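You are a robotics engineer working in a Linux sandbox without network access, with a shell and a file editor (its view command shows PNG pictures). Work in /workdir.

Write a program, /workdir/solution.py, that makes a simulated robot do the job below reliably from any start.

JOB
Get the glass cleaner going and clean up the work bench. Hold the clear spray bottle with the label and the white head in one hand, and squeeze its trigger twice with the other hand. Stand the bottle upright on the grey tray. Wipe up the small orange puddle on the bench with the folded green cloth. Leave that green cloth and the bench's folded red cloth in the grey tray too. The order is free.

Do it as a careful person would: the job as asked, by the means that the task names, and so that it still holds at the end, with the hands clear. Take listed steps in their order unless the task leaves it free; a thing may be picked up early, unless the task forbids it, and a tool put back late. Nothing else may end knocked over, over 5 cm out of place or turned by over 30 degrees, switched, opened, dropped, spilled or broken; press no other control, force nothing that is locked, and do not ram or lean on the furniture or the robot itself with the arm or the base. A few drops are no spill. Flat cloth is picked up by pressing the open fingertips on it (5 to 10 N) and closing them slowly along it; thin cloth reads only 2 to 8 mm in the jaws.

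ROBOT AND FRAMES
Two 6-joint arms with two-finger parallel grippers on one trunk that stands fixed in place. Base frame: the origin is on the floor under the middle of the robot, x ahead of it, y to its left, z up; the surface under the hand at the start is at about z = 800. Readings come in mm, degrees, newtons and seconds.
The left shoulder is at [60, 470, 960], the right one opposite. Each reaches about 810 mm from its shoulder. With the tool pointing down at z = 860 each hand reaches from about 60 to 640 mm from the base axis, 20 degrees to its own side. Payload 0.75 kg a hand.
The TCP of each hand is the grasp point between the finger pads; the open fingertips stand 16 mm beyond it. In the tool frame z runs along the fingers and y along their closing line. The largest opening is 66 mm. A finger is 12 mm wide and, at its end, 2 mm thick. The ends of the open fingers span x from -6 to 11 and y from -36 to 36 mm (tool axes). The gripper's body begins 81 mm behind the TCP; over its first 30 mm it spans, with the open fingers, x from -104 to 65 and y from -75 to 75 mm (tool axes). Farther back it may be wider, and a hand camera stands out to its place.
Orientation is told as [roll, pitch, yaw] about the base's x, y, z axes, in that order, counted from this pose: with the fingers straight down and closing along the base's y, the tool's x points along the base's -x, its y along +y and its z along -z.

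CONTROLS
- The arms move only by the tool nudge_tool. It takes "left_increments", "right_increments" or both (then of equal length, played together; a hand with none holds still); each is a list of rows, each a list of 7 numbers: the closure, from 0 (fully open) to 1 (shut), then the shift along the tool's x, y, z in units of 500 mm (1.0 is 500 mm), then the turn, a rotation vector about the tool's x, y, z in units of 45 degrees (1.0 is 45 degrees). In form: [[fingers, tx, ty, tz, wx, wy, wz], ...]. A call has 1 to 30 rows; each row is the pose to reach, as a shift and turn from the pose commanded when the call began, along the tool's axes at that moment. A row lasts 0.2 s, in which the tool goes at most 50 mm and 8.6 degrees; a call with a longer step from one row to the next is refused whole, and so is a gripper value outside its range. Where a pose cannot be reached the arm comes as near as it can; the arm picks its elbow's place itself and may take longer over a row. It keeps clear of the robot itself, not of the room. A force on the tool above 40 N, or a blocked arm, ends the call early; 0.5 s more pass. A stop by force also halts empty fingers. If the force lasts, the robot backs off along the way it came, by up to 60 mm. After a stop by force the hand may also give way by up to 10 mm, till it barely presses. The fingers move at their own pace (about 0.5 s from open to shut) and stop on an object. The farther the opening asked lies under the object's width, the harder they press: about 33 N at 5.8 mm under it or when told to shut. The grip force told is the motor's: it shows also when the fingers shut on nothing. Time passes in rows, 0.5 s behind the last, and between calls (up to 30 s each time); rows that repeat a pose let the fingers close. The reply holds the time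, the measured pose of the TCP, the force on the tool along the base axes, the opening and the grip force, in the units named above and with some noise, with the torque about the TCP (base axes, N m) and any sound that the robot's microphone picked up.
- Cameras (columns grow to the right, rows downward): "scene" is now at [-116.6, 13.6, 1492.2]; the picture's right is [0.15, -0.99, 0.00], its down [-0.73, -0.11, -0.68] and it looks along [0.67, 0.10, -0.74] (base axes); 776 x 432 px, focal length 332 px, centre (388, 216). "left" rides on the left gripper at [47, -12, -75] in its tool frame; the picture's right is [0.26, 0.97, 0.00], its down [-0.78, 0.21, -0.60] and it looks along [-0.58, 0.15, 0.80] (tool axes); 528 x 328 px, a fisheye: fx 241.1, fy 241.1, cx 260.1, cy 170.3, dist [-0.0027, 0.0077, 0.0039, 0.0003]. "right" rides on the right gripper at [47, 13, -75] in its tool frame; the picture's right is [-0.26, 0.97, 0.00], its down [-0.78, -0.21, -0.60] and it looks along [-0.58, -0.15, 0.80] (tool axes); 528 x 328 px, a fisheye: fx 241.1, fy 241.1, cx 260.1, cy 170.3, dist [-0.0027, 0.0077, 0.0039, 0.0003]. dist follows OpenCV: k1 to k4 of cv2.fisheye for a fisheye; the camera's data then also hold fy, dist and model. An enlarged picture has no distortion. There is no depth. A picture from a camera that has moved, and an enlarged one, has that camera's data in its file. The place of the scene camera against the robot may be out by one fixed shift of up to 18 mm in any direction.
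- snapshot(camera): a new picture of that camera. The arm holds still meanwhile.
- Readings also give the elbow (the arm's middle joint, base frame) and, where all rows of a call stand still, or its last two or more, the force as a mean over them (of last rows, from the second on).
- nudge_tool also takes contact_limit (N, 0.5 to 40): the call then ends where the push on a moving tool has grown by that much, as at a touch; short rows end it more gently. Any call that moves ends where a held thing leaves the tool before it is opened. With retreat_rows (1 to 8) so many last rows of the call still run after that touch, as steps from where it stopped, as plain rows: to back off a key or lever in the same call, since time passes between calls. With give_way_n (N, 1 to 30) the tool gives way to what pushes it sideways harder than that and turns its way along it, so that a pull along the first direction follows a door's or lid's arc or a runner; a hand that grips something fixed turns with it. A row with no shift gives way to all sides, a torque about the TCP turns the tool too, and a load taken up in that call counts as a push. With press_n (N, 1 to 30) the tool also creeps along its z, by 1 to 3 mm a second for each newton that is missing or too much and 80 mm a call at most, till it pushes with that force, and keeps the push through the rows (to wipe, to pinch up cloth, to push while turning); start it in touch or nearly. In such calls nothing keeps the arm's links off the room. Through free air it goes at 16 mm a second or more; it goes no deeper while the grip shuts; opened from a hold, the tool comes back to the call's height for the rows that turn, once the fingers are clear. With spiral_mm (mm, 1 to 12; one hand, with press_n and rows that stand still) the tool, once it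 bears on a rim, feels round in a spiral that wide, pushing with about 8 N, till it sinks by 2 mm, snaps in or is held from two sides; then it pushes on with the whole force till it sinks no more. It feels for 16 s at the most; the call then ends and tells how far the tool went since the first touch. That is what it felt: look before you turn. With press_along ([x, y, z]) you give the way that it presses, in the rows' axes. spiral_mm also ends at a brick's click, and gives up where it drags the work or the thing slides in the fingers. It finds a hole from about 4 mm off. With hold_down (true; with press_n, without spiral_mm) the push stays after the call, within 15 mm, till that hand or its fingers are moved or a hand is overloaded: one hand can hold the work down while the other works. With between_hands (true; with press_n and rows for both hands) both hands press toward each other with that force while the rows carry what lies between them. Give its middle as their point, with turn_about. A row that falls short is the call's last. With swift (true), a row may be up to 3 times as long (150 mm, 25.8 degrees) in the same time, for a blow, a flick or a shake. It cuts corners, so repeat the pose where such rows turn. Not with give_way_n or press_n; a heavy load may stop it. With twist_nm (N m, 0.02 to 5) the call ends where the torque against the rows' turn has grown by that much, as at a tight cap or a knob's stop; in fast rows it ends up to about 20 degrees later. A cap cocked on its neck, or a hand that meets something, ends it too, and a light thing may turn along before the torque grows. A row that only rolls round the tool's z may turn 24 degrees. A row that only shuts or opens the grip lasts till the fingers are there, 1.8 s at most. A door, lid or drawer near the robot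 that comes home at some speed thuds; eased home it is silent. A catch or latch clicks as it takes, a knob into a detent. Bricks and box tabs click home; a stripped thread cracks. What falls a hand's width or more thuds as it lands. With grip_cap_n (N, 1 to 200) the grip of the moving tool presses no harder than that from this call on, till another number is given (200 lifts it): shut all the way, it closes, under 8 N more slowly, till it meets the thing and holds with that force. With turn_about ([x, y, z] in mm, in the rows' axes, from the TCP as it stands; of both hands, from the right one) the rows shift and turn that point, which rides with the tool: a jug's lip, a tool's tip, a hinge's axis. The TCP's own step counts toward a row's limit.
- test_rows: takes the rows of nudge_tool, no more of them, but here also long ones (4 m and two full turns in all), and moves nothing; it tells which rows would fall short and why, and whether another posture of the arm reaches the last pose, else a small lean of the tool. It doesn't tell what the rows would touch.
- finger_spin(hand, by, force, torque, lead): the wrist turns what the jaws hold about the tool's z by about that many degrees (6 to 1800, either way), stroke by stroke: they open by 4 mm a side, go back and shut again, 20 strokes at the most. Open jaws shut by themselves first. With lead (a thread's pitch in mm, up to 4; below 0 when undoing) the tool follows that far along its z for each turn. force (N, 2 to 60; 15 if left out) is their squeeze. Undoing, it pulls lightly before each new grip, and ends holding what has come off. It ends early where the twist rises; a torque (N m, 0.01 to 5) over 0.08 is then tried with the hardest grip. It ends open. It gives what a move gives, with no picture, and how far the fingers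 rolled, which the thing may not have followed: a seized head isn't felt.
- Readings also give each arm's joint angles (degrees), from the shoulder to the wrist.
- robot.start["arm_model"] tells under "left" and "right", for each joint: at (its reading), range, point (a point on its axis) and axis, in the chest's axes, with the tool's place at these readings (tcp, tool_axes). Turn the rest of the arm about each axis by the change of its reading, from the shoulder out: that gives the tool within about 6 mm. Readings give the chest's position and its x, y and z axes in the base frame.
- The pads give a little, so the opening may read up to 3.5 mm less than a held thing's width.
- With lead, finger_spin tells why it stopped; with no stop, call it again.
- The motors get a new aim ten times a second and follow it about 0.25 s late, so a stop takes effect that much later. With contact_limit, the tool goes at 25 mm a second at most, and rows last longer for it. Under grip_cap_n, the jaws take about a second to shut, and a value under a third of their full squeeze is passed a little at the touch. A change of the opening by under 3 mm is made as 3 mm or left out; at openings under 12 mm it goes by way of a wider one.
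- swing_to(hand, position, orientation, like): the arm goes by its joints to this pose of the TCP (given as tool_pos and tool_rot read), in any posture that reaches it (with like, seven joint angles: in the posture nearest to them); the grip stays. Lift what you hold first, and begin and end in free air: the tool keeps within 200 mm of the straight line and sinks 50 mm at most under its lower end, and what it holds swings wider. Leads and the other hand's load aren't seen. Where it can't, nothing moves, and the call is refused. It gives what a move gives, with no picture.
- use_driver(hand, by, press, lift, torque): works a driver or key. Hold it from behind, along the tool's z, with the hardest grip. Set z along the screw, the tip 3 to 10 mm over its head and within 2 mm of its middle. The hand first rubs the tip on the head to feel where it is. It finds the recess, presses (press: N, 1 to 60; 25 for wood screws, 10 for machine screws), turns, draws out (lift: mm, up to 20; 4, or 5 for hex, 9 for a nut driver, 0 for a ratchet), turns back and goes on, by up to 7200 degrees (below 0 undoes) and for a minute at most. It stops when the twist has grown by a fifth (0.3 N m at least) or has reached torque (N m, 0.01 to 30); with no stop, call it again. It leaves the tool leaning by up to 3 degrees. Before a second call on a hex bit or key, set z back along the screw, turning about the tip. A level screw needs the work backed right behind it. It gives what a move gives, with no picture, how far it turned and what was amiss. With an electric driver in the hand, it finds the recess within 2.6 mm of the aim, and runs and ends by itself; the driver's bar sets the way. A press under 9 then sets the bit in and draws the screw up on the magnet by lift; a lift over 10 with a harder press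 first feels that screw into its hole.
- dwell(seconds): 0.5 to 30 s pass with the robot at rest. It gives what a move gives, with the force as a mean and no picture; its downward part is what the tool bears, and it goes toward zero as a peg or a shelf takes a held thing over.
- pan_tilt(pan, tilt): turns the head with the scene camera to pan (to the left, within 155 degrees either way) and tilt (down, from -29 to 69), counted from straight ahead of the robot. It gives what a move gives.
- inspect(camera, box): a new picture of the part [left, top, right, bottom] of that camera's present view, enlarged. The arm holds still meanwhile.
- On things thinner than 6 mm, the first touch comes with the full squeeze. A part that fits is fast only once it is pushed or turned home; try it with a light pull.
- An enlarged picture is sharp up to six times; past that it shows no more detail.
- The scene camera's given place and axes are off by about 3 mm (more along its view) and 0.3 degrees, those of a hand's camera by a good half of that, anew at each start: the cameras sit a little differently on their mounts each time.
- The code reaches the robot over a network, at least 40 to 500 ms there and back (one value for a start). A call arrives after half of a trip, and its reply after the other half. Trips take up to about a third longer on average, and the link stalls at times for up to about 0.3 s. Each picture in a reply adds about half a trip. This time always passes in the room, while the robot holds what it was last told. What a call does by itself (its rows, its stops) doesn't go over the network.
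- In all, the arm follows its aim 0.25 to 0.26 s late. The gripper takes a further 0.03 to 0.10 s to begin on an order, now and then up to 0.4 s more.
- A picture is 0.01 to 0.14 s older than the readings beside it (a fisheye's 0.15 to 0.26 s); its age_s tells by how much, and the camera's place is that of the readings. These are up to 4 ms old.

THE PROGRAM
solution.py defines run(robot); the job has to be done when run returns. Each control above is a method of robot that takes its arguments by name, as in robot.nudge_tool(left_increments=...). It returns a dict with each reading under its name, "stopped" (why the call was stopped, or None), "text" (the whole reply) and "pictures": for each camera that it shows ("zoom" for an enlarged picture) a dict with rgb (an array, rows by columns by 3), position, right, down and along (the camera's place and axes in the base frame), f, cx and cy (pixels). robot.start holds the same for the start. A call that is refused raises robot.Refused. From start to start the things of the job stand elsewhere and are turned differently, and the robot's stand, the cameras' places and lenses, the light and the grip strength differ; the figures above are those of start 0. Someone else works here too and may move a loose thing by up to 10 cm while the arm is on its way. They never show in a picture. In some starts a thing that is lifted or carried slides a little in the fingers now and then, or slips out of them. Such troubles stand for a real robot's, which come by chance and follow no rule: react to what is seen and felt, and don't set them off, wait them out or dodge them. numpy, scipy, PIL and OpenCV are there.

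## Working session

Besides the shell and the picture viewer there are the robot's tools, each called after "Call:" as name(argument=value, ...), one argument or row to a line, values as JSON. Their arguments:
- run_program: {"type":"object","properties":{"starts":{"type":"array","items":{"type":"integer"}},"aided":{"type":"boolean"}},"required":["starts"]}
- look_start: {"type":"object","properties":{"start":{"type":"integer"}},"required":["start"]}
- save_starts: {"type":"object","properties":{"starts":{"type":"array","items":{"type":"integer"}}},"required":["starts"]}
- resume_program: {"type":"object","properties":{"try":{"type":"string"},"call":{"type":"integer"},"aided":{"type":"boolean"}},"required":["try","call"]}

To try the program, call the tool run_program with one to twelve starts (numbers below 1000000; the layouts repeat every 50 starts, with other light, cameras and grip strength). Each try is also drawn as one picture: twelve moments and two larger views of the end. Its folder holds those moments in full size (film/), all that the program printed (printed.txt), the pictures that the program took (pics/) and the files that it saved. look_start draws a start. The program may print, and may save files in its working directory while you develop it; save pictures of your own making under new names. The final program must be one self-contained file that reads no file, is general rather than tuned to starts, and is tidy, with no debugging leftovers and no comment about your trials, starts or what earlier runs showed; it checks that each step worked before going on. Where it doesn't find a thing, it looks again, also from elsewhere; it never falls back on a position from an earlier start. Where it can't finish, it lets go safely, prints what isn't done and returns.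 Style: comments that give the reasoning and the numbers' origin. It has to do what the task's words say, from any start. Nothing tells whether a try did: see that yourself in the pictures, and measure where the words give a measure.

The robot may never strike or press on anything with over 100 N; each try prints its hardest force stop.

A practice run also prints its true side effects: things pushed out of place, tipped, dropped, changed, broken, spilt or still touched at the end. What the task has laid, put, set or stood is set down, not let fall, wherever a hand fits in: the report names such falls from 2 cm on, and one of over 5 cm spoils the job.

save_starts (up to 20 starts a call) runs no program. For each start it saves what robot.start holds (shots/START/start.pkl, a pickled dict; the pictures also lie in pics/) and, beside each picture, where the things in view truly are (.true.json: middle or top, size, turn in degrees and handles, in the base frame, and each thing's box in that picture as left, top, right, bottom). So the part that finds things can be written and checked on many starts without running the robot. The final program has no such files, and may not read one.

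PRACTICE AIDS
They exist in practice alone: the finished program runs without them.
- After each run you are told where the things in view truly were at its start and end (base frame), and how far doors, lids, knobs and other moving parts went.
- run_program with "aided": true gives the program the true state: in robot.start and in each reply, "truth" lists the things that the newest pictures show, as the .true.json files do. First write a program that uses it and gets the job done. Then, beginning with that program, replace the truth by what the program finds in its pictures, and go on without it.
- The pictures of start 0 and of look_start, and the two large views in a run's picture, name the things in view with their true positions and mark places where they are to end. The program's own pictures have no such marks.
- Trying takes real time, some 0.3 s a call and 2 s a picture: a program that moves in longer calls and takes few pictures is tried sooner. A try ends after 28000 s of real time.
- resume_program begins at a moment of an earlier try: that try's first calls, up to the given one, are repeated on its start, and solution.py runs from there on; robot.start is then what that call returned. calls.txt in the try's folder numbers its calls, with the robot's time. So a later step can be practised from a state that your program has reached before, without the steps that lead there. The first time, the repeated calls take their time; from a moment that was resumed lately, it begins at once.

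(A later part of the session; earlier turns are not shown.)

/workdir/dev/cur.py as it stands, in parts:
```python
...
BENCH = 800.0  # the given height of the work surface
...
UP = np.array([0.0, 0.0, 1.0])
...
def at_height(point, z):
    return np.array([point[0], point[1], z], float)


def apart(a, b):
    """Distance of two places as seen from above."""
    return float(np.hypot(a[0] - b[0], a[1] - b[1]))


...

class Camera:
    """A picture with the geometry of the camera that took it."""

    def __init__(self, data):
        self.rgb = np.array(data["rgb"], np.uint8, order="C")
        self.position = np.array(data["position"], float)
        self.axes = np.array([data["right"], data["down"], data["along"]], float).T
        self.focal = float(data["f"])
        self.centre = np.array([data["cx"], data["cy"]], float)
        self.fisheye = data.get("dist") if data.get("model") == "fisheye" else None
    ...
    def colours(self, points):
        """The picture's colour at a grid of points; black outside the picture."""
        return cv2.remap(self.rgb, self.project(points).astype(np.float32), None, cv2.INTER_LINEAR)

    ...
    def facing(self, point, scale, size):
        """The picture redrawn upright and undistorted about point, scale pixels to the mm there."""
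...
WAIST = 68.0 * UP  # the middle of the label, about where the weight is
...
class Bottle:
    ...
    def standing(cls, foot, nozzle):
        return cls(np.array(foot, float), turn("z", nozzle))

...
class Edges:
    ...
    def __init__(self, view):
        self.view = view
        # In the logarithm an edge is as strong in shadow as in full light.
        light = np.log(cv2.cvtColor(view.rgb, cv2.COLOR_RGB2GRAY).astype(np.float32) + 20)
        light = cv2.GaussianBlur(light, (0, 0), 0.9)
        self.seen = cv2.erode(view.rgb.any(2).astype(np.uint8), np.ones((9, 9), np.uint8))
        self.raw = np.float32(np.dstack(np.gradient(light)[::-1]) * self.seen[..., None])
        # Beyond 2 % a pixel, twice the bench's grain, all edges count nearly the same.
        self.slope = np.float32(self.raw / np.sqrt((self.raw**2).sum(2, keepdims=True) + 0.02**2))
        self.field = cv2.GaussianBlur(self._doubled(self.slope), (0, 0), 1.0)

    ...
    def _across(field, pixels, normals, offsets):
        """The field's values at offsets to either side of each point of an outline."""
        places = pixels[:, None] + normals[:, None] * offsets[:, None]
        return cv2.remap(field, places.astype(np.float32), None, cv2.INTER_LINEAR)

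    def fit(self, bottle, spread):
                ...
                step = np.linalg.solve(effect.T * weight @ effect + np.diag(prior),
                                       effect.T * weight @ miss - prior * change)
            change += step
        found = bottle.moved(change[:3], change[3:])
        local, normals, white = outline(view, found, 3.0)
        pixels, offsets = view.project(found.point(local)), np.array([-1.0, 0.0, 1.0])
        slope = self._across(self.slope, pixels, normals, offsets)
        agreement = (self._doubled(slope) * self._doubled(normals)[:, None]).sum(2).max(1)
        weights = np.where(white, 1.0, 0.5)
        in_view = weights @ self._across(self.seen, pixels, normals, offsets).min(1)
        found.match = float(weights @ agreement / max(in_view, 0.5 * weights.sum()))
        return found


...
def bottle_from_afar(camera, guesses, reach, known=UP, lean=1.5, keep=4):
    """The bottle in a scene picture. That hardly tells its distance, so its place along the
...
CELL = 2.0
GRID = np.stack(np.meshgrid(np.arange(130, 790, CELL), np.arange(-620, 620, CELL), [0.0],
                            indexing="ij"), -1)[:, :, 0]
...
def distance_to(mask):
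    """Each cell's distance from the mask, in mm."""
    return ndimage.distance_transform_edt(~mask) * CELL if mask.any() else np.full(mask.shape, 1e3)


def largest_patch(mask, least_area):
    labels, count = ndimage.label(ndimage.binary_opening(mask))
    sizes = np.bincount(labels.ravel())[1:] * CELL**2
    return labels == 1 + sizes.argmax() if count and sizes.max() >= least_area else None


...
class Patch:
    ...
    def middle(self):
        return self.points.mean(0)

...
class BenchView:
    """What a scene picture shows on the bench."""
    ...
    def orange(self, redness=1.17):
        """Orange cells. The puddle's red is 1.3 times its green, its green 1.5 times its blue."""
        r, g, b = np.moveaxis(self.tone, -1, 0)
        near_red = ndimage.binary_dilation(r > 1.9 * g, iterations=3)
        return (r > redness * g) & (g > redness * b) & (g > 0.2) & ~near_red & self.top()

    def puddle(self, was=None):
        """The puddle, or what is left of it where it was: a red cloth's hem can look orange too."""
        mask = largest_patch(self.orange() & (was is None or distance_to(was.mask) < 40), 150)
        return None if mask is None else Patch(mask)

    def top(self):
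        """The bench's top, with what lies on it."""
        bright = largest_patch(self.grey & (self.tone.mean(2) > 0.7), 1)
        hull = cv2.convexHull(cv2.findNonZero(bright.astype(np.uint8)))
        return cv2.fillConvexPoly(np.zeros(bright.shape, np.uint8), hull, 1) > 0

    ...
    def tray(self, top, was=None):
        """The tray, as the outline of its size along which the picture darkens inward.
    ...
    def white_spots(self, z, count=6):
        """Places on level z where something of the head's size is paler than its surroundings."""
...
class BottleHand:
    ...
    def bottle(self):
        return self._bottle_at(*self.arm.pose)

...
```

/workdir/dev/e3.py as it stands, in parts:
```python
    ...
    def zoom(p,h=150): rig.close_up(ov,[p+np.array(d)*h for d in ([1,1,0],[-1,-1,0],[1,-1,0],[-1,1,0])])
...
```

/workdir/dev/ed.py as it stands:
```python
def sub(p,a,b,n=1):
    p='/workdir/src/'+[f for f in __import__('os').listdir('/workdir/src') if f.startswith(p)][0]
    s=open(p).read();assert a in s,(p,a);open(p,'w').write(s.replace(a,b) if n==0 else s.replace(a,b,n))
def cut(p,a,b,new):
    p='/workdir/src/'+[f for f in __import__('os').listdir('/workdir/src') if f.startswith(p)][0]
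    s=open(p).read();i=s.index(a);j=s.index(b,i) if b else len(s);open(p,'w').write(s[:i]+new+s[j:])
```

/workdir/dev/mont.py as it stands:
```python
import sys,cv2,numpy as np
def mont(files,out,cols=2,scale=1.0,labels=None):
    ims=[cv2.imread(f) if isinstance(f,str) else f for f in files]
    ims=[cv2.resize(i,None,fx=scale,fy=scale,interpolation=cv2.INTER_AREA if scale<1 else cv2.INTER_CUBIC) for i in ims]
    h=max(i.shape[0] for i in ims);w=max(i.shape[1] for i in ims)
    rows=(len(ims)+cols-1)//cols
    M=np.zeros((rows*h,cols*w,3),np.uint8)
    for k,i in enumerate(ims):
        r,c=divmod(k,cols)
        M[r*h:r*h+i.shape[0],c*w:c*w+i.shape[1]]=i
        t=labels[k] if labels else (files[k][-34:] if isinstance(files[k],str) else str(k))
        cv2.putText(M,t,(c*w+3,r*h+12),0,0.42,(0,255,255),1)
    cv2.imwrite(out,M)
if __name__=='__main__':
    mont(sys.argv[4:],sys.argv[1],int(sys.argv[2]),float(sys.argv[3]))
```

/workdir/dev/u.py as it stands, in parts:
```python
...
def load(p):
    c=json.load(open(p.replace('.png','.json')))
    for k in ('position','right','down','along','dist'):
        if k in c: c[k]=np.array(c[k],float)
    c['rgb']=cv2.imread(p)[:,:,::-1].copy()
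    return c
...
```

```bash
cd /workdir && cat src/p5*.py && ls runs/020_start1204/pics | grep png | head -24 | tr '\n' ' '
```

```text
# ------------------------------------------------------ the bench from above

# A map of all the bench that the hands can reach, x down its rows and y along its columns.
# The mirror and the shelf, which show other red and green cloths, lie outside it.
CELL = 2.0
GRID = np.stack(np.meshgrid(np.arange(130, 790, CELL), np.arange(-620, 620, CELL), [0.0],
                            indexing="ij"), -1)[:, :, 0]
NO_CELLS = np.zeros(GRID.shape[:2], bool)
CLOTH_LEVEL = BENCH + 9  # half a folded cloth's thickness
TRAY_RIM, TRAY_FLOOR = BENCH + 16, BENCH + 4
TRAY_HALF, TRAY_CORNER = np.array([127.5, 102.5]), 26.0


def on_map(layer, points, outside=0.0):
    """A map layer's values at points."""
    cells = (np.asarray(points, float)[..., :2] - GRID[0, 0, :2]) / CELL
    values = ndimage.map_coordinates(layer, cells.reshape(-1, 2).T, order=0, cval=outside)
    return values.reshape(cells.shape[:-1])


def distance_to(mask):
    """Each cell's distance from the mask, in mm."""
    return ndimage.distance_transform_edt(~mask) * CELL if mask.any() else np.full(mask.shape, 1e3)


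def largest_patch(mask, least_area):
    labels, count = ndimage.label(ndimage.binary_opening(mask))
    sizes = np.bincount(labels.ravel())[1:] * CELL**2
    return labels == 1 + sizes.argmax() if count and sizes.max() >= least_area else None


def edge_balls(mask, z=CLOTH_LEVEL):
    """A mask's outline as a string of balls."""
    lines = cv2.findContours(mask.astype(np.uint8), cv2.RETR_LIST, cv2.CHAIN_APPROX_NONE)[0]
    return np.array([(*GRID[row, column, :2], z, 4.0)
                     for line in lines for column, row in line[::5, 0]]).reshape(-1, 4)


def is_cloth(rgb, colour):
    """Both cloths are so saturated that no colour cast, nor the olive pad, comes near."""
    r, g, b = np.moveaxis(rgb.astype(np.float32), -1, 0)
    if colour == "green":
        return (g > 1.5 * r + 4) & (g > 1.35 * b + 4)
    return (r > 1.9 * g + 6) & (r > 1.9 * b + 6)


@dataclass
class Patch:
    """A flat thing on the map."""
    mask: np.ndarray

    @property
    def points(self):
        return GRID[self.mask]

    @property
    def middle(self):
        return self.points.mean(0)

    @property
    def long_side(self):
        """The azimuth of the longer side of the rectangle round it."""
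        _, size, angle = cv2.minAreaRect(self.points[:, :2].astype(np.float32))
        return angle if size[0] > size[1] else angle + 90


@dataclass
class Tray:
    middle: np.ndarray
    azimuth: float

    def inset(self, points):
        """How far inside the tray's outer edge points lie; negative outside it."""
        local = np.abs((points - self.middle) @ turn("z", self.azimuth))[..., :2]
        over = local - TRAY_HALF + TRAY_CORNER
        beyond = np.linalg.norm(np.maximum(over, 0), axis=-1) + np.minimum(over.max(-1), 0)
        return TRAY_CORNER - beyond

    def corners(self):
        """Places in the corners that leave the bottle 12 mm to the floor's edge."""
        signs = np.array(list(itertools.product((-1, 1), (-1, 1))))
        return self.middle + (signs * (TRAY_HALF - 48)) @ turn("z", self.azimuth)[:, :2].T


class BenchView:
    """What a scene picture shows on the bench."""

    def __init__(self, camera):
        self.camera = camera
        level = cv2.GaussianBlur(camera.colours(GRID + BENCH * UP).astype(np.float32), (0, 0), 1)
        # The bare bench fills most of the view; colours are taken relative to it.
        light = level.sum(2)
        self.bench_colour = np.median(level[light >= np.median(light[light > 0])], axis=0)
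        self.tone = (level + 1) / self.bench_colour
        self.grey = self.tone.max(2) < 1.3 * self.tone.min(2)

    def cloth(self, colour, z=CLOTH_LEVEL):
        """All pieces of the cloth: the bottle or the other cloth may cut it in two."""
        mask = is_cloth(self.camera.colours(GRID + z * UP), colour)
        mask = ndimage.binary_opening(mask, iterations=2)
        whole = largest_patch(ndimage.binary_dilation(mask, iterations=15), 1)
        return Patch(mask & whole) if whole is not None and (mask & whole).sum() > 100 else None

    def shows_through(self, mask):
        """Whether the bright bench shows where something should be lying on it."""
        bright = self.grey & (self.tone.mean(2) > 0.75) & (distance_to(~mask) > 8)
        return bright.sum() * CELL**2 > 400

    def has_moved(self, cloth, colour):
        now = self.cloth(colour)
        beside = 0 if now is None else np.sum(now.mask & (distance_to(cloth.mask) > 8)) * CELL**2
        return beside > 400 or self.shows_through(cloth.mask)

    def orange(self, redness=1.17):
        """Orange cells. The puddle's red is 1.3 times its green, its green 1.5 times its blue."""
        r, g, b = np.moveaxis(self.tone, -1, 0)
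        near_red = ndimage.binary_dilation(r > 1.9 * g, iterations=3)
        return (r > redness * g) & (g > redness * b) & (g > 0.2) & ~near_red & self.top()

    def puddle(self, was=None):
        """The puddle, or what is left of it where it was: a red cloth's hem can look orange too."""
        mask = largest_patch(self.orange() & (was is None or distance_to(was.mask) < 40), 150)
        return None if mask is None else Patch(mask)

    def top(self):
        """The bench's top, with what lies on it."""
        bright = largest_patch(self.grey & (self.tone.mean(2) > 0.7), 1)
        hull = cv2.convexHull(cv2.findNonZero(bright.astype(np.uint8)))
        return cv2.fillConvexPoly(np.zeros(bright.shape, np.uint8), hull, 1) > 0

    def bare(self):
        """Where the top is bare. An arm's shadow leaves it 0.4 of its light."""
        return self.top() & ~ndimage.binary_opening(~self.grey | (self.tone.mean(2) < 0.3),
                                                    iterations=2)

    def tray(self, top, was=None):
        """The tray, as the outline of its size along which the picture darkens inward.

        Only edges on the bench's top count, since the dark front below it is much like the tray.
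        Where it was a moment ago narrows the search, so that a part of it is enough.
        """
        rgb = self.camera.colours(GRID + TRAY_RIM * UP)
        light = np.log(cv2.GaussianBlur(rgb.mean(2), (0, 0), 1.2) + 10)
        slope = np.dstack(np.gradient(light))
        slope /= np.sqrt((slope**2).sum(2, keepdims=True) + 0.1**2)
        hidden = is_cloth(rgb, "green") | is_cloth(rgb, "red") | ~rgb.any(2) | ~top
        slope[ndimage.binary_dilation(hidden, iterations=3)] = 0
        bright = (rgb / self.bench_colour).min(2) > 0.7
        half = int(170 / CELL)
        layers = np.pad(np.dstack([slope, -1.0 * bright]), ((half, half), (half, half), (0, 0)))
        square = GRID[:2 * half + 1, :2 * half + 1]
        favour = 0.0
        if was is not None:
            # It is moved by 100 mm at most. Behind an arm, a wrong place can match up to 0.1
            # better than the right one by chance, so the old place gets that much of a lead.
            away = np.linalg.norm(GRID - was.middle, axis=2)
            favour = np.select([away < 8, away < 125], [0.1, 0.0], -1.0)

        def matched(azimuth):
            inset = Tray(square[half, half], azimuth).inset(square)
            edge = np.dstack(np.gradient(-np.clip(inset, -CELL, CELL)))
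            floor = inset > 6
            template = np.dstack([edge / np.linalg.norm(edge, axis=2).sum(), floor / floor.sum()])
            scores = cv2.matchTemplate(np.float32(layers), np.float32(template), cv2.TM_CCORR)
            _, best, _, (column, row) = cv2.minMaxLoc(scores + favour)
            return best, azimuth, row, column

        azimuths = range(0, 180, 4) if was is None else range(was.azimuth - 36, was.azimuth + 37, 4)
        rough = max(map(matched, azimuths))[1]
        score, azimuth, row, column = max(map(matched, range(rough - 2, rough + 3)))
        return Tray(GRID[row, column], azimuth) if score > (0.35 if was is None else 0.15) else None

    def white_spots(self, z, count=6):
        """Places on level z where something of the head's size is paler than its surroundings."""
        pale = np.log(self.camera.colours(GRID + z * UP).min(2).astype(np.float32) + 10)
        pale = cv2.GaussianBlur(pale, (0, 0), 3 / CELL)
        shape = cv2.getStructuringElement(cv2.MORPH_ELLIPSE, (int(70 / CELL),) * 2)
        # Dark things count as bench, else the gaps between them would stand out.
        ground = np.log(0.7 * self.bench_colour.min() + 10)
        lift = cv2.morphologyEx(np.maximum(pale, ground), cv2.MORPH_TOPHAT, shape)
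        lift = cv2.GaussianBlur(lift, (0, 0), 6 / CELL)
        peaks = (lift == ndimage.maximum_filter(lift, int(70 / CELL))) & (lift > 0.03)
        return (GRID[peaks] + z * UP)[np.argsort(-lift[peaks])[:count]]

    def standing_bottle(self):
        """The likeliest upright bottle, to be confirmed in a close-up, or None."""
        found = [bottle_from_afar(self.camera, [Bottle.standing(at_height(spot, BENCH), nozzle)
                                                for nozzle in range(0, 360, 15)], 30, keep=2)
                 for spot in self.white_spots(BENCH + 197)]
        return max(found, key=lambda bottle: bottle.match, default=None)


def cloth_offset(camera, cloth, colour):
    """How far from its place on the map a hand's camera sees the cloth.

    The fingers hide part of it, so the visible cloth and bench are matched to its whole shape.
    """
    rgb = camera.colours(GRID + CLOTH_LEVEL * UP)
    near = np.linalg.norm(GRID - at_height(camera.position, 0), axis=2) < 220
    seen = is_cloth(rgb, colour) & near
    bench = (rgb.min(2) > 0.5 * np.percentile(camera.rgb.min(2), 95)) & near & ~seen
    evidence = seen.astype(np.float32) - bench
    reach = int(130 / CELL)
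    scores = cv2.matchTemplate(np.pad(evidence, reach), cloth.mask.astype(np.float32), cv2.TM_CCORR)
    if scores.max() < 0.25 * cloth.mask.sum():
        raise Failed(f"the hand does not see the {colour} cloth")
    # The middle of the best matches, as an error in height makes the shape too large or small.
    return np.r_[(np.argwhere(scores > 0.97 * scores.max()).mean(0) - reach) * CELL, 0.0]

000_left.png 000_right.png 000_scene.png 008_scene.png 009_zoom.png 010_zoom.png 013_scene.png 014_zoom.png 015_zoom.png 017_scene.png 018_zoom.png 019_zoom.png 021_scene.png 022_zoom.png 023_zoom.png 027_zoom.png 028_right.png 030_zoom.png 031_right.png 040_zoom.png 049_scene.png 050_zoom.png 051_zoom.png 053_scene.png 
```

View /workdir/runs/020_start1204/film.png

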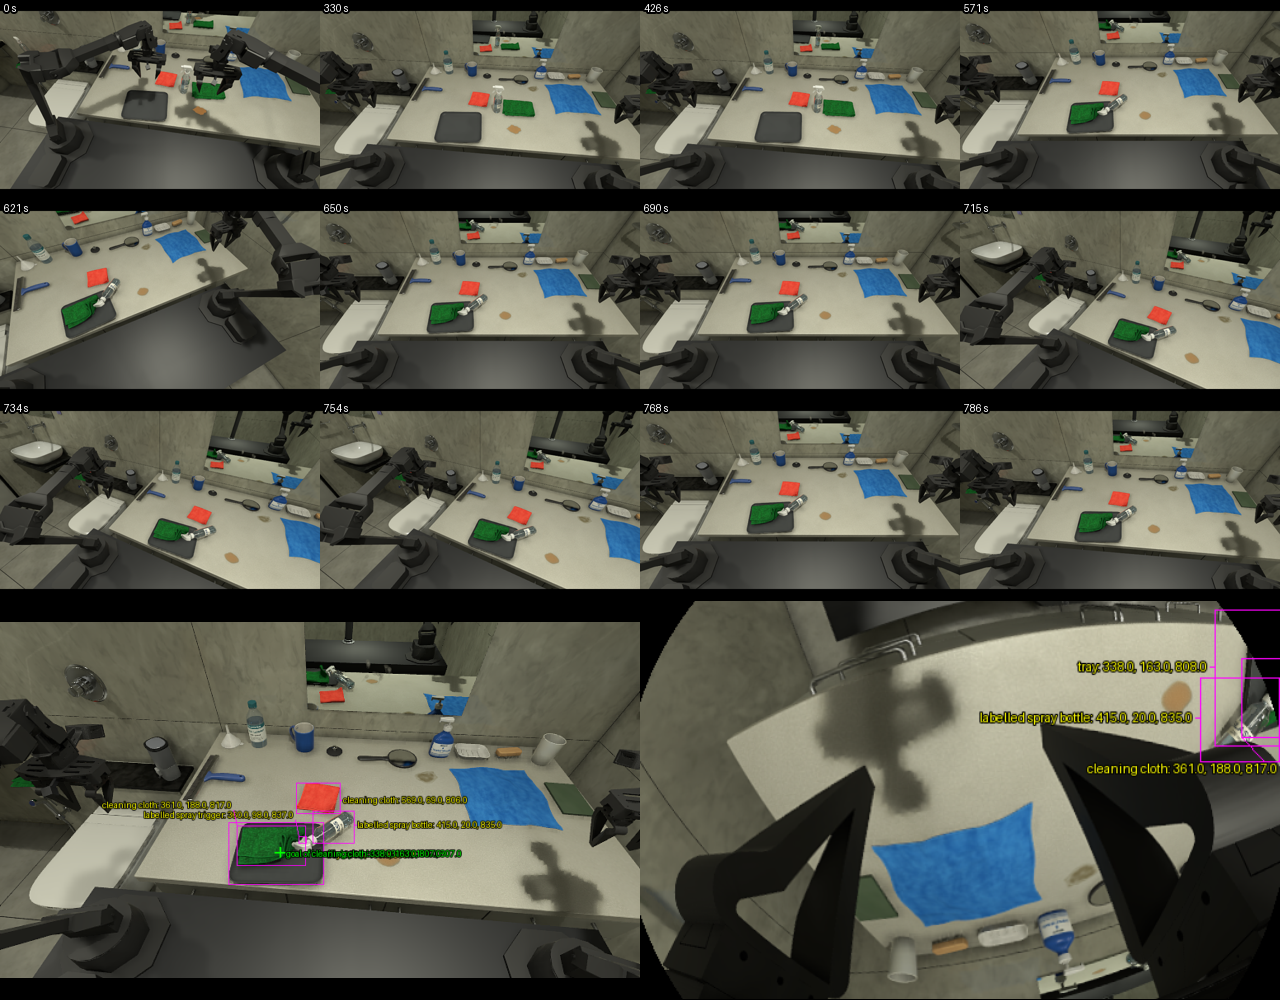

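```bash
cd /workdir && cat dev/u.py | head -20; cat > dev/colours.py <<'EOF'
import sys,glob; sys.path.insert(0,'dev')
from cur import *
from u import *
R=[]
for d in sys.argv[1:]:
    F=sorted(glob.glob(d+'/pics/*zoom.png'))
    if not F: continue
    a=Camera(load(F[0]))
    if a.focal>900: continue
    v=BenchView(a); r,g,b=np.moveaxis(v.tone,-1,0); lev=v.tone*v.bench_colour
    red=largest_patch((r>1.6*g)&(r>1.6*b),3000); gr=largest_patch((g>1.4*r)&(g>1.2*b),3000); 
    if red is None or gr is None: continue
    pud=largest_patch((r>1.1*g)&(g>1.1*b)&(g>.3)&(distance_to(red)>30)&v.top(),500)
    if pud is None: continue
    e=lambda m,k:ndimage.binary_erosion(m,iterations=k)
    m=lambda x,mask:np.median(x[mask],axis=0)
    A,G,P=m(lev,e(red,4)),m(lev,e(gr,4)),m(v.tone,e(pud,3)); At,Gt=m(v.tone,e(red,4)),m(v.tone,e(gr,4))
    R.append((d[5:],*v.bench_colour,*A,A[0]/A[1],A[0]/A[2],At[0]/At[1],At[1]/At[2],G[1]/G[0],G[1]/G[2],P[0]/P[1],P[1]/P[2]))
R.sort(key=lambda r:r[7])
print('run bench(3) red(3) r/g r/b | tone r/g g/b | green g/r g/b | puddle tone r/g g/b')
for r in R[:6]+R[-2:]: print(r[0].ljust(14),*['%.0f'%x for x in r[1:7]],*['%.2f'%x for x in r[7:]])
X=np.array([r[1:] for r in R]);print(len(R));print(np.percentile(X,[0,5,50,95,100],axis=0).round(2))
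EOF
python3 -c "
import numpy as np,sys,runpy,glob
np.set_printoptions(linewidth=200,suppress=True)
sys.argv=['x']+sorted(glob.glob('runs/01[0-9]_*')+glob.glob('runs/020_*'))
runpy.run_path('dev/colours.py')"
python3 - <<'EOF'
import sys,glob; sys.path.insert(0,'dev')
from cur import *
from u import *
d='runs/020_start1204/pics/'
v=BenchView(Camera(load(d+'009_zoom.png'))); p=v.puddle(); print('puddle taken at',p.middle.round(),p.mask.sum()*4)
print(' '.join(f.split('/')[-1][:-4] for f in sorted(glob.glob(d+'*.png')) if 330<int(f.split('/')[-1][:3])<470))
EOF
```

```text
import json,cv2,numpy as np
def load(p):
    c=json.load(open(p.replace('.png','.json')))
    for k in ('position','right','down','along','dist'):
        if k in c: c[k]=np.array(c[k],float)
    c['rgb']=cv2.imread(p)[:,:,::-1].copy()
    return c
def overlay(c,b,scale=2.0,size=(260,480),mid=110,txt=''):
    import cur
    v=c.facing(b.point((0,0,mid)),scale,size);im=v.rgb[:,:,::-1].copy()
    loc,n,w=cur.outline(v,b,4.0)
    for p,ww in zip(v.project(b.point(loc)),w): cv2.circle(im,(int(round(p[0]*8)),int(round(p[1]*8))),4,(0,0,255) if ww else (255,0,255),-1,cv2.LINE_AA,3)
    cv2.putText(im,f'{b.match:.2f} '+txt,(3,28),0,.45,(0,255,255),1)
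    return im
def cam(d):
    import cur
    c=cur.Camera.__new__(cur.Camera);c.__dict__.update(d);return c
def tool_of(c,side):
    s=1 if side=='left' else -1
    M=np.array([[0.26*s,0.97,0],[-0.78,0.21*s,-0.60],[-0.58,0.15*s,0.80]]).T
run bench(3) red(3) r/g r/b | tone r/g g/b | green g/r g/b | puddle tone r/g g/b
018_start289   202 197 169 255 91 67 2.81 3.83 2.74 1.17 3.58 2.65 1.22 1.32
015_start40    165 178 169 230 81 68 2.83 3.41 3.05 1.14 4.22 2.35 1.28 1.37
016_start90    141 154 138 197 69 54 2.84 3.66 3.11 1.16 4.53 2.56 1.29 1.37
015_start36    194 193 173 255 89 69 2.87 3.71 2.86 1.16 3.70 2.51 1.27 1.38
016_start89    159 167 146 218 76 56 2.88 3.89 3.01 1.18 4.11 2.67 1.22 1.32
011_start59    142 152 137 197 68 53 2.90 3.69 3.11 1.15 4.56 2.56 1.31 1.38
019_start317   157 145 120 215 63 45 3.40 4.82 3.13 1.17 3.61 2.88 1.30 1.37
011_start69    82 81 68 116 33 22 3.51 5.18 3.47 1.23 5.81 3.54 1.32 1.44
92
[[ 82.12  81.14  67.74 115.6   32.96  22.34   2.81   3.41   2.74   1.14   3.2    2.35   1.22   1.3 ]
 [135.58 136.83 114.24 188.63  59.72  42.64   2.89   3.71   3.     1.15   3.62   2.51   1.24   1.31]
 [154.57 153.36 131.88 215.11  68.9   50.51   3.12   4.25   3.1    1.17   3.93   2.73   1.29   1.38]
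 [182.17 174.32 151.81 248.77  79.72  59.65   3.3    4.85   3.16   1.19   4.44   2.99   1.31   1.4 ]
 [202.33 196.87 172.6  255.32  90.76  68.79   3.51   5.18   3.47   1.23   5.81   3.54   1.32   1.44]]
puddle taken at [568.  73.   0.] 14912
331_zoom 333_scene 334_zoom 335_zoom 337_scene 338_zoom 339_zoom 341_scene 342_zoom 343_zoom 345_scene 346_zoom 347_zoom 349_scene 350_zoom 351_zoom 354_zoom 355_right 357_zoom 358_right 373_scene 374_zoom 375_zoom 377_scene 378_zoom 379_zoom 381_scene 382_zoom 383_zoom 385_scene 386_zoom 387_zoom 390_zoom 391_left 393_zoom 394_left 401_zoom 405_zoom 407_zoom 409_zoom 422_scene 423_zoom 424_zoom 426_scene 427_zoom 428_zoom 430_scene 431_zoom 432_zoom 434_scene 435_zoom 436_zoom 438_scene 439_zoom 440_zoom 442_scene 443_zoom 444_zoom 446_scene 447_zoom 448_zoom 450_scene 451_zoom 452_zoom 454_scene 455_zoom 456_zoom 458_scene 459_zoom 460_zoom 462_scene 463_zoom 464_zoom 466_scene 467_zoom 468_zoom
```

```bash
cd /workdir && python3 - <<'EOF'
import sys,glob; sys.path.insert(0,'dev')
from cur import *
from u import *
from mont import mont
d='runs/020_start1204/pics/'
ims=[];lab=[]
for n in ['009_zoom','350_zoom','374_zoom','390_zoom','393_zoom','401_zoom','405_zoom','409_zoom']:
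    c=Camera(load(d+n+'.png')); ims.append(c.facing(np.array([430,0,850.]),0.55,(380,260)).rgb[:,:,::-1].copy()); lab.append(n)
for n in ['008_scene','028_right','391_left','394_left']:
    ims.append(cv2.resize(cv2.imread(d+n+'.png'),(380,260))); lab.append(n)
mont(ims,'tmp/d.png',4,1,lab)
for n in ['000_scene','008_scene','009_zoom','014_zoom','018_zoom','022_zoom']:
    c=Camera(load(d+n+'.png')); v=BenchView(c)
    f=lambda x,y,r:np.median(c.colours(GRID+805*UP)[np.linalg.norm(GRID-[x,y,0],axis=2)<r],axis=0)
    print(n,'bench',v.bench_colour.round(),'red',f(568,70,40),'green',f(504,-203,40),'puddle',f(345,-147,12),'tray',f(338,163,50))
EOF
```

```text
000_scene bench [254. 255. 254.] red [254. 195. 148.] green [ 79. 246. 106.] puddle [254. 254. 157.] tray [183. 188. 178.]
008_scene bench [255. 255. 255.] red [254. 196. 149.] green [ 80. 247. 107.] puddle [254. 255. 210.] tray [190. 194. 184.]
009_zoom bench [255. 255. 255.] red [254. 179. 137.] green [ 71. 232.  96.] puddle [255.  255.  192.5] tray [173. 178. 168.]
014_zoom bench [255. 255. 255.] red [254. 177. 135.] green [ 71. 232.  96.] puddle [255. 255. 193.] tray [173. 178. 168.]
018_zoom bench [255. 255. 255.] red [254. 182. 138.] green [ 71. 232.  96.] puddle [255. 255. 193.] tray [173. 178. 168.]
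022_zoom bench [255. 255. 255.] red [254. 178. 136.] green [ 71. 232.  96.] puddle [255. 255. 192.] tray [173. 178. 168.]
```

View /workdir/tmp/d.png

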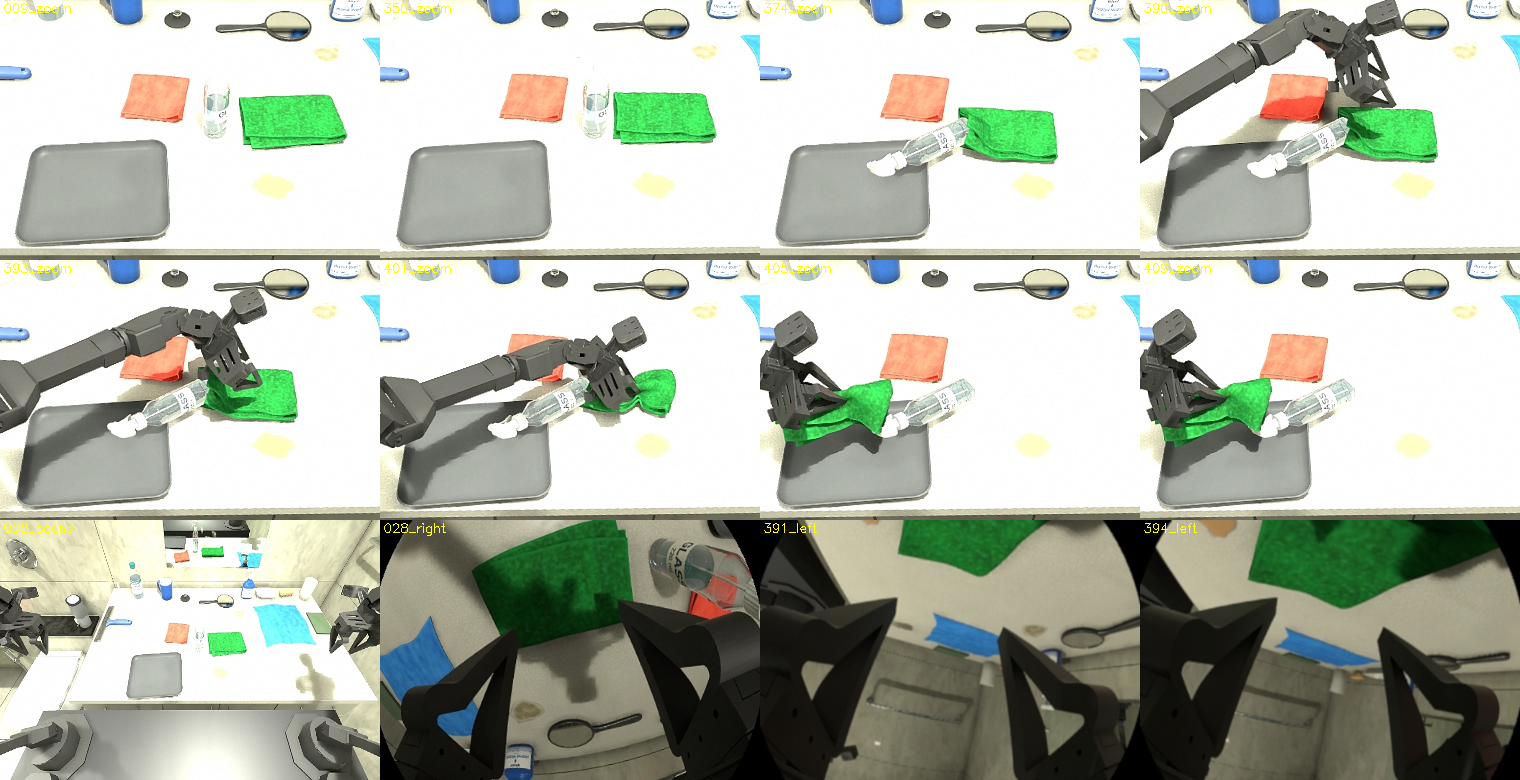

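```bash
cd /workdir
cat > dev/expo.py <<'EOF'
import glob,cv2,numpy as np,re
R={}
for d in glob.glob('shots/*')+glob.glob('runs/*'):
    try: n=int(re.findall(r'\d+$',d)[0])
    except: continue
    r=[]
    for c in('scene','left','right'):
        f=glob.glob(d+'/pics/000_'+c+'.png')
        if not f: break
        g=cv2.imread(f[0]).mean(2); r+=[np.percentile(g,90),(g>250).mean()*100]
    else: R[n]=r
X=np.array(list(R.values()));N=np.array(list(R));print(len(N),'starts')
for k,c in enumerate(('scene','left','right')):
    o=np.argsort(X[:,2*k]+X[:,2*k+1]); f=lambda i:'%d:%.0f(%.0f%%)'%(N[i],X[i,2*k],X[i,2*k+1])
    print(c,'p90 pct',np.percentile(X[:,2*k],[5,25,50,75,95]).round(),'\n  low',*map(f,o[:7]),'\n  high',*map(f,o[-9:]))
EOF
python3 dev/expo.py; ls shots | wc -l; df -h /workdir | tail -1
```

```text
110 starts
scene p90 pct [133. 147. 156. 163. 179.] 
  low 69:83(0%) 1412:118(0%) 51:120(0%) 22:128(0%) 38:130(0%) 33:133(0%) 29:133(0%) 
  high 62:175(0%) 318:176(0%) 1000:176(0%) 105:181(0%) 389:181(0%) 37:183(0%) 36:193(0%) 289:197(0%) 1204:255(26%)
left p90 pct [143. 161. 175. 189. 207.] 
  low 21:117(0%) 14:135(0%) 62:135(0%) 76:140(0%) 68:143(0%) 102:143(0%) 31:143(0%) 
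  high 19:202(0%) 89:204(0%) 37:206(0%) 36:209(0%) 105:212(0%) 119:229(2%) 308:231(0%) 323:235(2%) 39:234(4%)
right p90 pct [154. 170. 186. 199. 215.] 
  low 107:144(0%) 0:148(0%) 1465:150(0%) 155:150(0%) 31:152(0%) 35:154(0%) 311:155(0%) 
  high 8:211(0%) 12:211(1%) 158:214(1%) 89:216(1%) 347:218(0%) 42:217(1%) 43:221(2%) 4:231(2%) 63:239(3%)
20
/dev/vda        252G  5.6G   76G   7% /
```

Call:
save_starts(
  starts=[2000,2001,2002,2003,2004,2005,2006,2007,2008,2009,2010,2011,2012,2013,2014,2015,2016,2017,2018,2019],
)

```text
shots/2000: start.pkl, pics/000_scene.true.json, pics/000_right.true.json, pics/000_left.true.json
shots/2001: start.pkl, pics/000_scene.true.json, pics/000_right.true.json, pics/000_left.true.json
shots/2002: start.pkl, pics/000_scene.true.json, pics/000_right.true.json, pics/000_left.true.json
shots/2003: start.pkl, pics/000_scene.true.json, pics/000_right.true.json, pics/000_left.true.json
shots/2004: start.pkl, pics/000_scene.true.json, pics/000_right.true.json, pics/000_left.true.json
shots/2005: start.pkl, pics/000_scene.true.json, pics/000_right.true.json, pics/000_left.true.json
shots/2006: start.pkl, pics/000_scene.true.json, pics/000_right.true.json, pics/000_left.true.json
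shots/2007: start.pkl, pics/000_scene.true.json, pics/000_right.true.json, pics/000_left.true.json
shots/2008: start.pkl, pics/000_scene.true.json, pics/000_right.true.json, pics/000_left.true.json
shots/2009: start.pkl, pics/000_scene.true.json, pics/000_right.true.json, pics/000_left.true.json
shots/2010: start.pkl, pics/000_scene.true.json, pics/000_right.true.json, pics/000_left.true.json
shots/2011: start.pkl, pics/000_scene.true.json, pics/000_right.true.json, pics/000_left.true.json
shots/2012: start.pkl, pics/000_scene.true.json, pics/000_right.true.json, pics/000_left.true.json
shots/2013: start.pkl, pics/000_scene.true.json, pics/000_right.true.json, pics/000_left.true.json
shots/2014: start.pkl, pics/000_scene.true.json, pics/000_right.true.json, pics/000_left.true.json
shots/2015: start.pkl, pics/000_scene.true.json, pics/000_right.true.json, pics/000_left.true.json
shots/2016: start.pkl, pics/000_scene.true.json, pics/000_right.true.json, pics/000_left.true.json
shots/2017: start.pkl, pics/000_scene.true.json, pics/000_right.true.json, pics/000_left.true.json
shots/2018: start.pkl, pics/000_scene.true.json, pics/000_right.true.json, pics/000_left.true.json
shots/2019: start.pkl, pics/000_scene.true.json, pics/000_right.true.json, pics/000_left.true.json
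```

```bash
cd /workdir && python3 dev/expo.py && python3 - <<'EOF'
import sys,glob,cv2; sys.path.insert(0,'dev')
from mont import mont
ims=[];lab=[]
for n in (1204,289,36,69,1412,154):
    f=(glob.glob(f'runs/*_start{n}/pics/000_scene.png')+glob.glob(f'shots/{n}/pics/000_scene.png'))[0]
    ims.append(cv2.resize(cv2.imread(f),(388,216)));lab.append(str(n))
mont(ims,'tmp/d.png',3,1,lab)
EOF
python3 - <<'EOF'
import glob,cv2,numpy as np
for r in ('020_start1204','011_start69','018_start289'):
    print(r,[int(np.median(cv2.imread(f).mean(2))) for f in sorted(glob.glob(f'/workdir/runs/{r}/pics/*scene.png'))[:10]])
EOF
```

```text
130 starts
scene p90 pct [134. 148. 156. 164. 176.] 
  low 69:83(0%) 1412:118(0%) 51:120(0%) 22:128(0%) 38:130(0%) 33:133(0%) 29:133(0%) 
  high 2009:176(0%) 2015:176(0%) 1000:176(0%) 105:181(0%) 389:181(0%) 37:183(0%) 36:193(0%) 289:197(0%) 1204:255(26%)
left p90 pct [145. 161. 175. 189. 207.] 
  low 21:117(0%) 14:135(0%) 62:135(0%) 76:140(0%) 102:143(0%) 68:143(0%) 31:143(0%) 
  high 89:204(0%) 37:206(0%) 36:209(0%) 105:212(0%) 2017:214(0%) 119:229(2%) 308:231(0%) 323:235(2%) 39:234(4%)
right p90 pct [153. 170. 185. 200. 216.] 
  low 2003:135(0%) 107:144(0%) 2000:145(0%) 0:148(0%) 1465:150(0%) 155:150(0%) 31:152(0%) 
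  high 158:214(1%) 89:216(1%) 2008:217(1%) 347:218(0%) 42:217(1%) 2010:219(0%) 43:221(2%) 4:231(2%) 63:239(3%)
020_start1204 [207, 213, 220, 215, 220, 213, 220, 216, 220, 213]
011_start69 [41, 42, 42, 42, 43, 43]
018_start289 [115, 111, 111, 112, 112, 112, 113]
```

View /workdir/tmp/d.png

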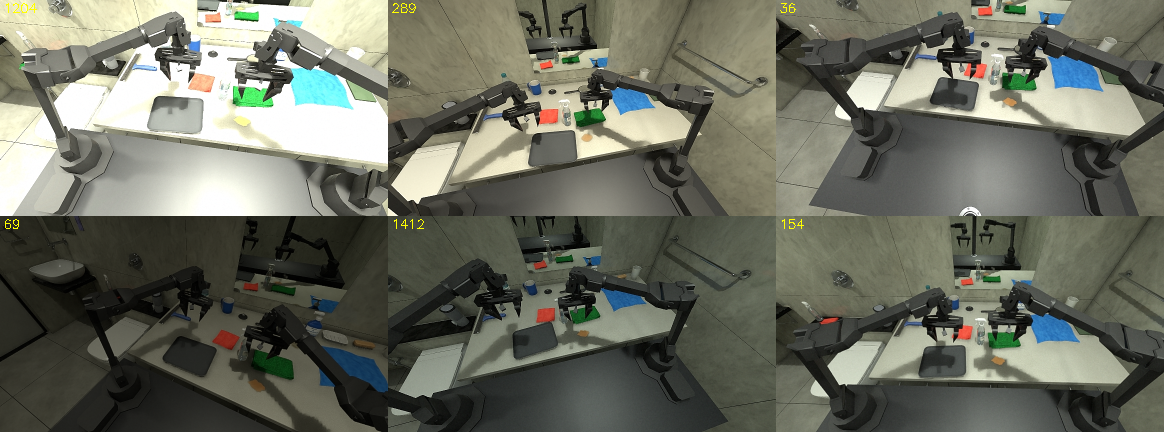

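```bash
cd /workdir && python3 - <<'EOF'
import sys; sys.path.insert(0,'dev')
from ed import *
sub('p3','''class Camera:
''','''GLARE = 245  # a camera cuts off at 255, so from about here on a value may truly be far higher


class Camera:
''')
# --- outline match
sub('p4','''        light = np.log(cv2.cvtColor(view.rgb, cv2.COLOR_RGB2GRAY).astype(np.float32) + 20)
        light = cv2.GaussianBlur(light, (0, 0), 0.9)
''','''        light = cv2.GaussianBlur(np.log(grey.astype(np.float32) + 20), (0, 0), 0.9)
''')
sub('p4','''        self.view = view
        # In the log''','''        self.view = view
        grey = cv2.cvtColor(view.rgb, cv2.COLOR_RGB2GRAY)
        self.glare = np.uint8(cv2.blur(grey, (5, 5)) > GLARE)
        # In the log''')
sub('p4','''        weights = np.where(white, 1.0, 0.5)
''','''        # In glare the white parts merge with the bench; then glass and label have to do.
        weights = np.where(white, 1 - self._across(self.glare, pixels, normals, offsets)[:, 1], 0.5)
''')
# --- colours
sub('p5','''    """Both cloths are so saturated that no colour cast, nor the olive pad, comes near."""
''','''    """Both cloths are so saturated that no colour cast, nor the olive pad, comes near. Where
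    glare cuts its red off, the red one need only be redder than the bench in warm light."""
''')
sub('p5','''    return (r > 1.9 * g + 6) & (r > 1.9 * b + 6)
''','''    return r > np.where(r > GLARE, 1.15, 1.9) * np.maximum(g, b) + 6
''')
sub('p5','''        self.grey = self.tone.max(2) < 1.3 * self.tone.min(2)
''','''        self.grey = self.tone.max(2) < 1.3 * self.tone.min(2)
        self.glare = level[..., 0] > GLARE
        # The tone of the lit bench. The tray's is 0.4, but up to 0.75 of a bench cut off to white.
        self.lit = 0.85 if self.bench_colour.min() > GLARE else 0.7
''')
sub('p5','(self.tone.mean(2) > 0.75)','(self.tone.mean(2) > self.lit + 0.05)')
sub('p5','(self.tone.mean(2) > 0.7), 1)','(self.tone.mean(2) > self.lit), 1)')
sub('p5','.min(2) > 0.7\n','.min(2) > self.lit\n')
cut('p5','    def orange(','    def puddle(','''    def orange(self, redness=1.17):
        """Orange cells. The puddle's red is 1.3 times its green, its green 1.5 times its blue.

        In glare it looks yellow; so does the edge of a shadow, but only up to 1.2 times.
        """
        r, g, b = np.moveaxis(self.tone, -1, 0)
        cloth = self.cloth("red", BENCH)
        near_red = distance_to((r > 1.9 * g) | (cloth is not None and cloth.mask)) <= 6
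        tinted = (r > redness * g) & (g > redness * b) | self.glare & (g > 1.25 * b)
        return tinted & (g > 0.2) & ~near_red & self.top()

''')
cut('p5','    def white_spots(','def cloth_offset','''    def spots(self, z, contrast, count=6):
        """Places on level z where something of the bottle's width is paler (contrast 1) or
        darker (-1) than its surroundings."""
        pale = np.log(self.camera.colours(GRID + z * UP).min(2).astype(np.float32) + 10)
        pale = cv2.GaussianBlur(pale, (0, 0), 3 / CELL)
        shape = cv2.getStructuringElement(cv2.MORPH_ELLIPSE, (int(70 / CELL),) * 2)
        # All dark things count the same, else they or the gaps between them would stand out.
        ground = np.log(0.7 * self.bench_colour.min() + 10)
        lift = cv2.morphologyEx(contrast * np.maximum(pale, ground), cv2.MORPH_TOPHAT, shape)
        lift = cv2.GaussianBlur(lift, (0, 0), 6 / CELL)
        peaks = (lift == ndimage.maximum_filter(lift, int(70 / CELL))) & (lift > 0.03)
        return list(GRID[peaks][np.argsort(-lift[peaks])[:count]])

    def standing_bottle(self):
        """The likeliest upright bottle, to be confirmed in a close-up, or None."""
        spots = self.spots(BENCH + 197, 1)  # its head
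        if self.bench_colour.max() > GLARE:
            spots += self.spots(BENCH + WAIST[2], -1)  # the liquid
        found = [bottle_from_afar(self.camera, [Bottle.standing(at_height(spot, BENCH), nozzle)
                                                for nozzle in range(0, 360, 15)], 30, keep=2)
                 for spot in spots]
        return max(found, key=lambda bottle: bottle.match, default=None)


''')
EOF
cat src/p[0-9]*.py > dev/cur.py
cat > dev/glare.py <<'EOF'
# first survey of runs under synthetic gain: python3 dev/glare.py "1,1.6,2,2.6" runs...
import sys,glob; sys.path.insert(0,'dev')
from cur import *
from u import *
def gain(f,k,ref):
    c=load(f); 
    if k!=1: c['rgb']=np.clip((c['rgb']+14.)*(k*150+14)/(ref+14)-14,0,255).round()
    return Camera(c)
def survey(F,k,ref):
    v=BenchView(gain(F[0],k,ref)); T=v.tray(v.top()); r=v.standing_bottle()
    s=bottle_from_afar(gain(F[1],k,ref),[Bottle.standing(at_height(r.foot,BENCH),a) for a in range(0,360,15)],25)
    return v,T,v.cloth('red'),v.cloth('green'),v.puddle(),r,s
if __name__=='__main__':
  for d in sys.argv[2:]:
    F=sorted(glob.glob(d+'/pics/*zoom.png')); o=survey(F,1,1); ref=o[0].bench_colour[1]
    for k in eval(sys.argv[1]+','):
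        n=survey(F,k,ref) if k!=1 else o
        e=lambda i:'NONE' if n[i] is None else '%.0f'%apart(n[i].middle,o[i].middle)+('/%d'%(n[i].mask.sum()*4) if i>1 else '')
        b=lambda i:'%.0fmm %.0fdeg m%.2f'%(apart(n[i].foot,o[6].foot),n[i].nozzle,n[i].match)
        print(d[9:],k,'top %.2f'%(n[0].top().sum()/o[0].top().sum()),'tray',e(1),'red',e(2),'green',e(3),'puddle',e(4),'| rough',b(5),'| fine',b(6),flush=True)
        if k==1: print('   ',n[1],[None if x is None else x.middle[:2].round() for x in n[2:5]],n[5].foot.round())
EOF
python3 dev/glare.py 1 runs/020_start1204; timeout 500 python3 dev/glare.py 1.5,1.7,1.9,2.2,2.6 runs/020_start{1000,1255,1589} runs/019_start317
```

```text
start1204 1 top 1.00 tray 0 red 0/13644 green 0/25560 puddle 0/1916 | rough 51mm 147deg m0.35 | fine 0mm 0deg m0.00
    Tray(middle=array([326., 164.,   0.]), azimuth=94) [array([560.,  69.]), array([ 493., -197.]), array([ 342., -148.])] [ 590. -243.  800.]
start1000 1.5 top 1.00 tray 0 red 1/16336 green 0/25708 puddle 0/2440 | rough 294mm -30deg m0.33 | fine 291mm -25deg m0.15
start1000 1.7 top 1.00 tray 0 red 1/16424 green 0/25696 puddle 0/2456 | rough 4mm 87deg m0.59 | fine 0mm 87deg m0.65
start1000 1.9 top 1.00 tray 0 red 1/16272 green 0/25708 puddle 0/2664 | rough 4mm 28deg m0.59 | fine 0mm 25deg m0.66
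start1000 2.2 top 1.00 tray 0 red 1/16028 green 0/25700 puddle 0/2640 | rough 4mm 24deg m0.58 | fine 4mm 6deg m0.63
start1000 2.6 top 1.00 tray 0 red 1/15856 green 0/25664 puddle 0/1752 | rough 377mm -93deg m0.35 | fine 389mm 0deg m0.00
start1255 1.5 top 1.00 tray 0 red 1/15900 green 0/25092 puddle 0/2424 | rough 369mm -95deg m0.32 | fine 361mm 0deg m0.00
start1255 1.7 top 1.02 tray 0 red 1/16104 green 0/25088 puddle 0/2416 | rough 4mm 87deg m0.56 | fine 0mm 87deg m0.61
start1255 1.9 top 1.03 tray 0 red 0/16040 green 0/25084 puddle 0/2592 | rough 4mm 15deg m0.63 | fine 0mm 18deg m0.68
start1255 2.2 top 1.02 tray 0 red 0/15688 green 0/25084 puddle 0/2636 | rough 4mm 17deg m0.57 | fine 4mm 16deg m0.67
start1255 2.6 top 1.03 tray 0 red 1/15244 green 0/25056 puddle 1/1948 | rough 361mm -91deg m0.43 | fine 366mm 0deg m0.00
start1589 1.5 top 1.00 tray 0 red 1/15732 green 0/25192 puddle 0/1872 | rough 3mm 87deg m0.64 | fine 0mm 87deg m0.70
start1589 1.7 top 1.00 tray 0 red 2/16048 green 0/25188 puddle 0/1872 | rough 3mm -138deg m0.57 | fine 0mm 87deg m0.62
start1589 1.9 top 1.00 tray 0 red 1/15888 green 0/25180 puddle 0/2320 | rough 3mm -11deg m0.61 | fine 3mm 87deg m0.68
start1589 2.2 top 1.00 tray 0 red 1/15752 green 0/25180 puddle 0/2128 | rough 3mm 7deg m0.57 | fine 3mm 14deg m0.63
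start1589 2.6 top 1.01 tray 0 red 1/15468 green 0/25164 puddle 391/1076 | rough 3mm -5deg m0.43 | fine 3mm 15deg m0.56
start317 1.5 top 1.00 tray 0 red 1/16200 green 0/25152 puddle 0/2464 | rough 4mm 88deg m0.68 | fine 0mm 88deg m0.72
start317 1.7 top 1.00 tray 0 red 1/16332 green 0/25148 puddle 0/2528 | rough 236mm -83deg m0.38 | fine 246mm -77deg m0.34
start317 1.9 top 1.00 tray 0 red 1/16244 green 0/25164 puddle 0/2628 | rough 214mm -104deg m0.38 | fine 214mm 76deg m0.46
start317 2.2 top 1.00 tray 0 red 0/16124 green 0/25180 puddle 0/2684 | rough 4mm 163deg m0.57 | fine 4mm -166deg m0.68
start317 2.6 top 1.00 tray 2 red 1/15640 green 0/25176 puddle 1/1976 | rough 261mm 166deg m0.39 | fine 247mm 148deg m0.29
```

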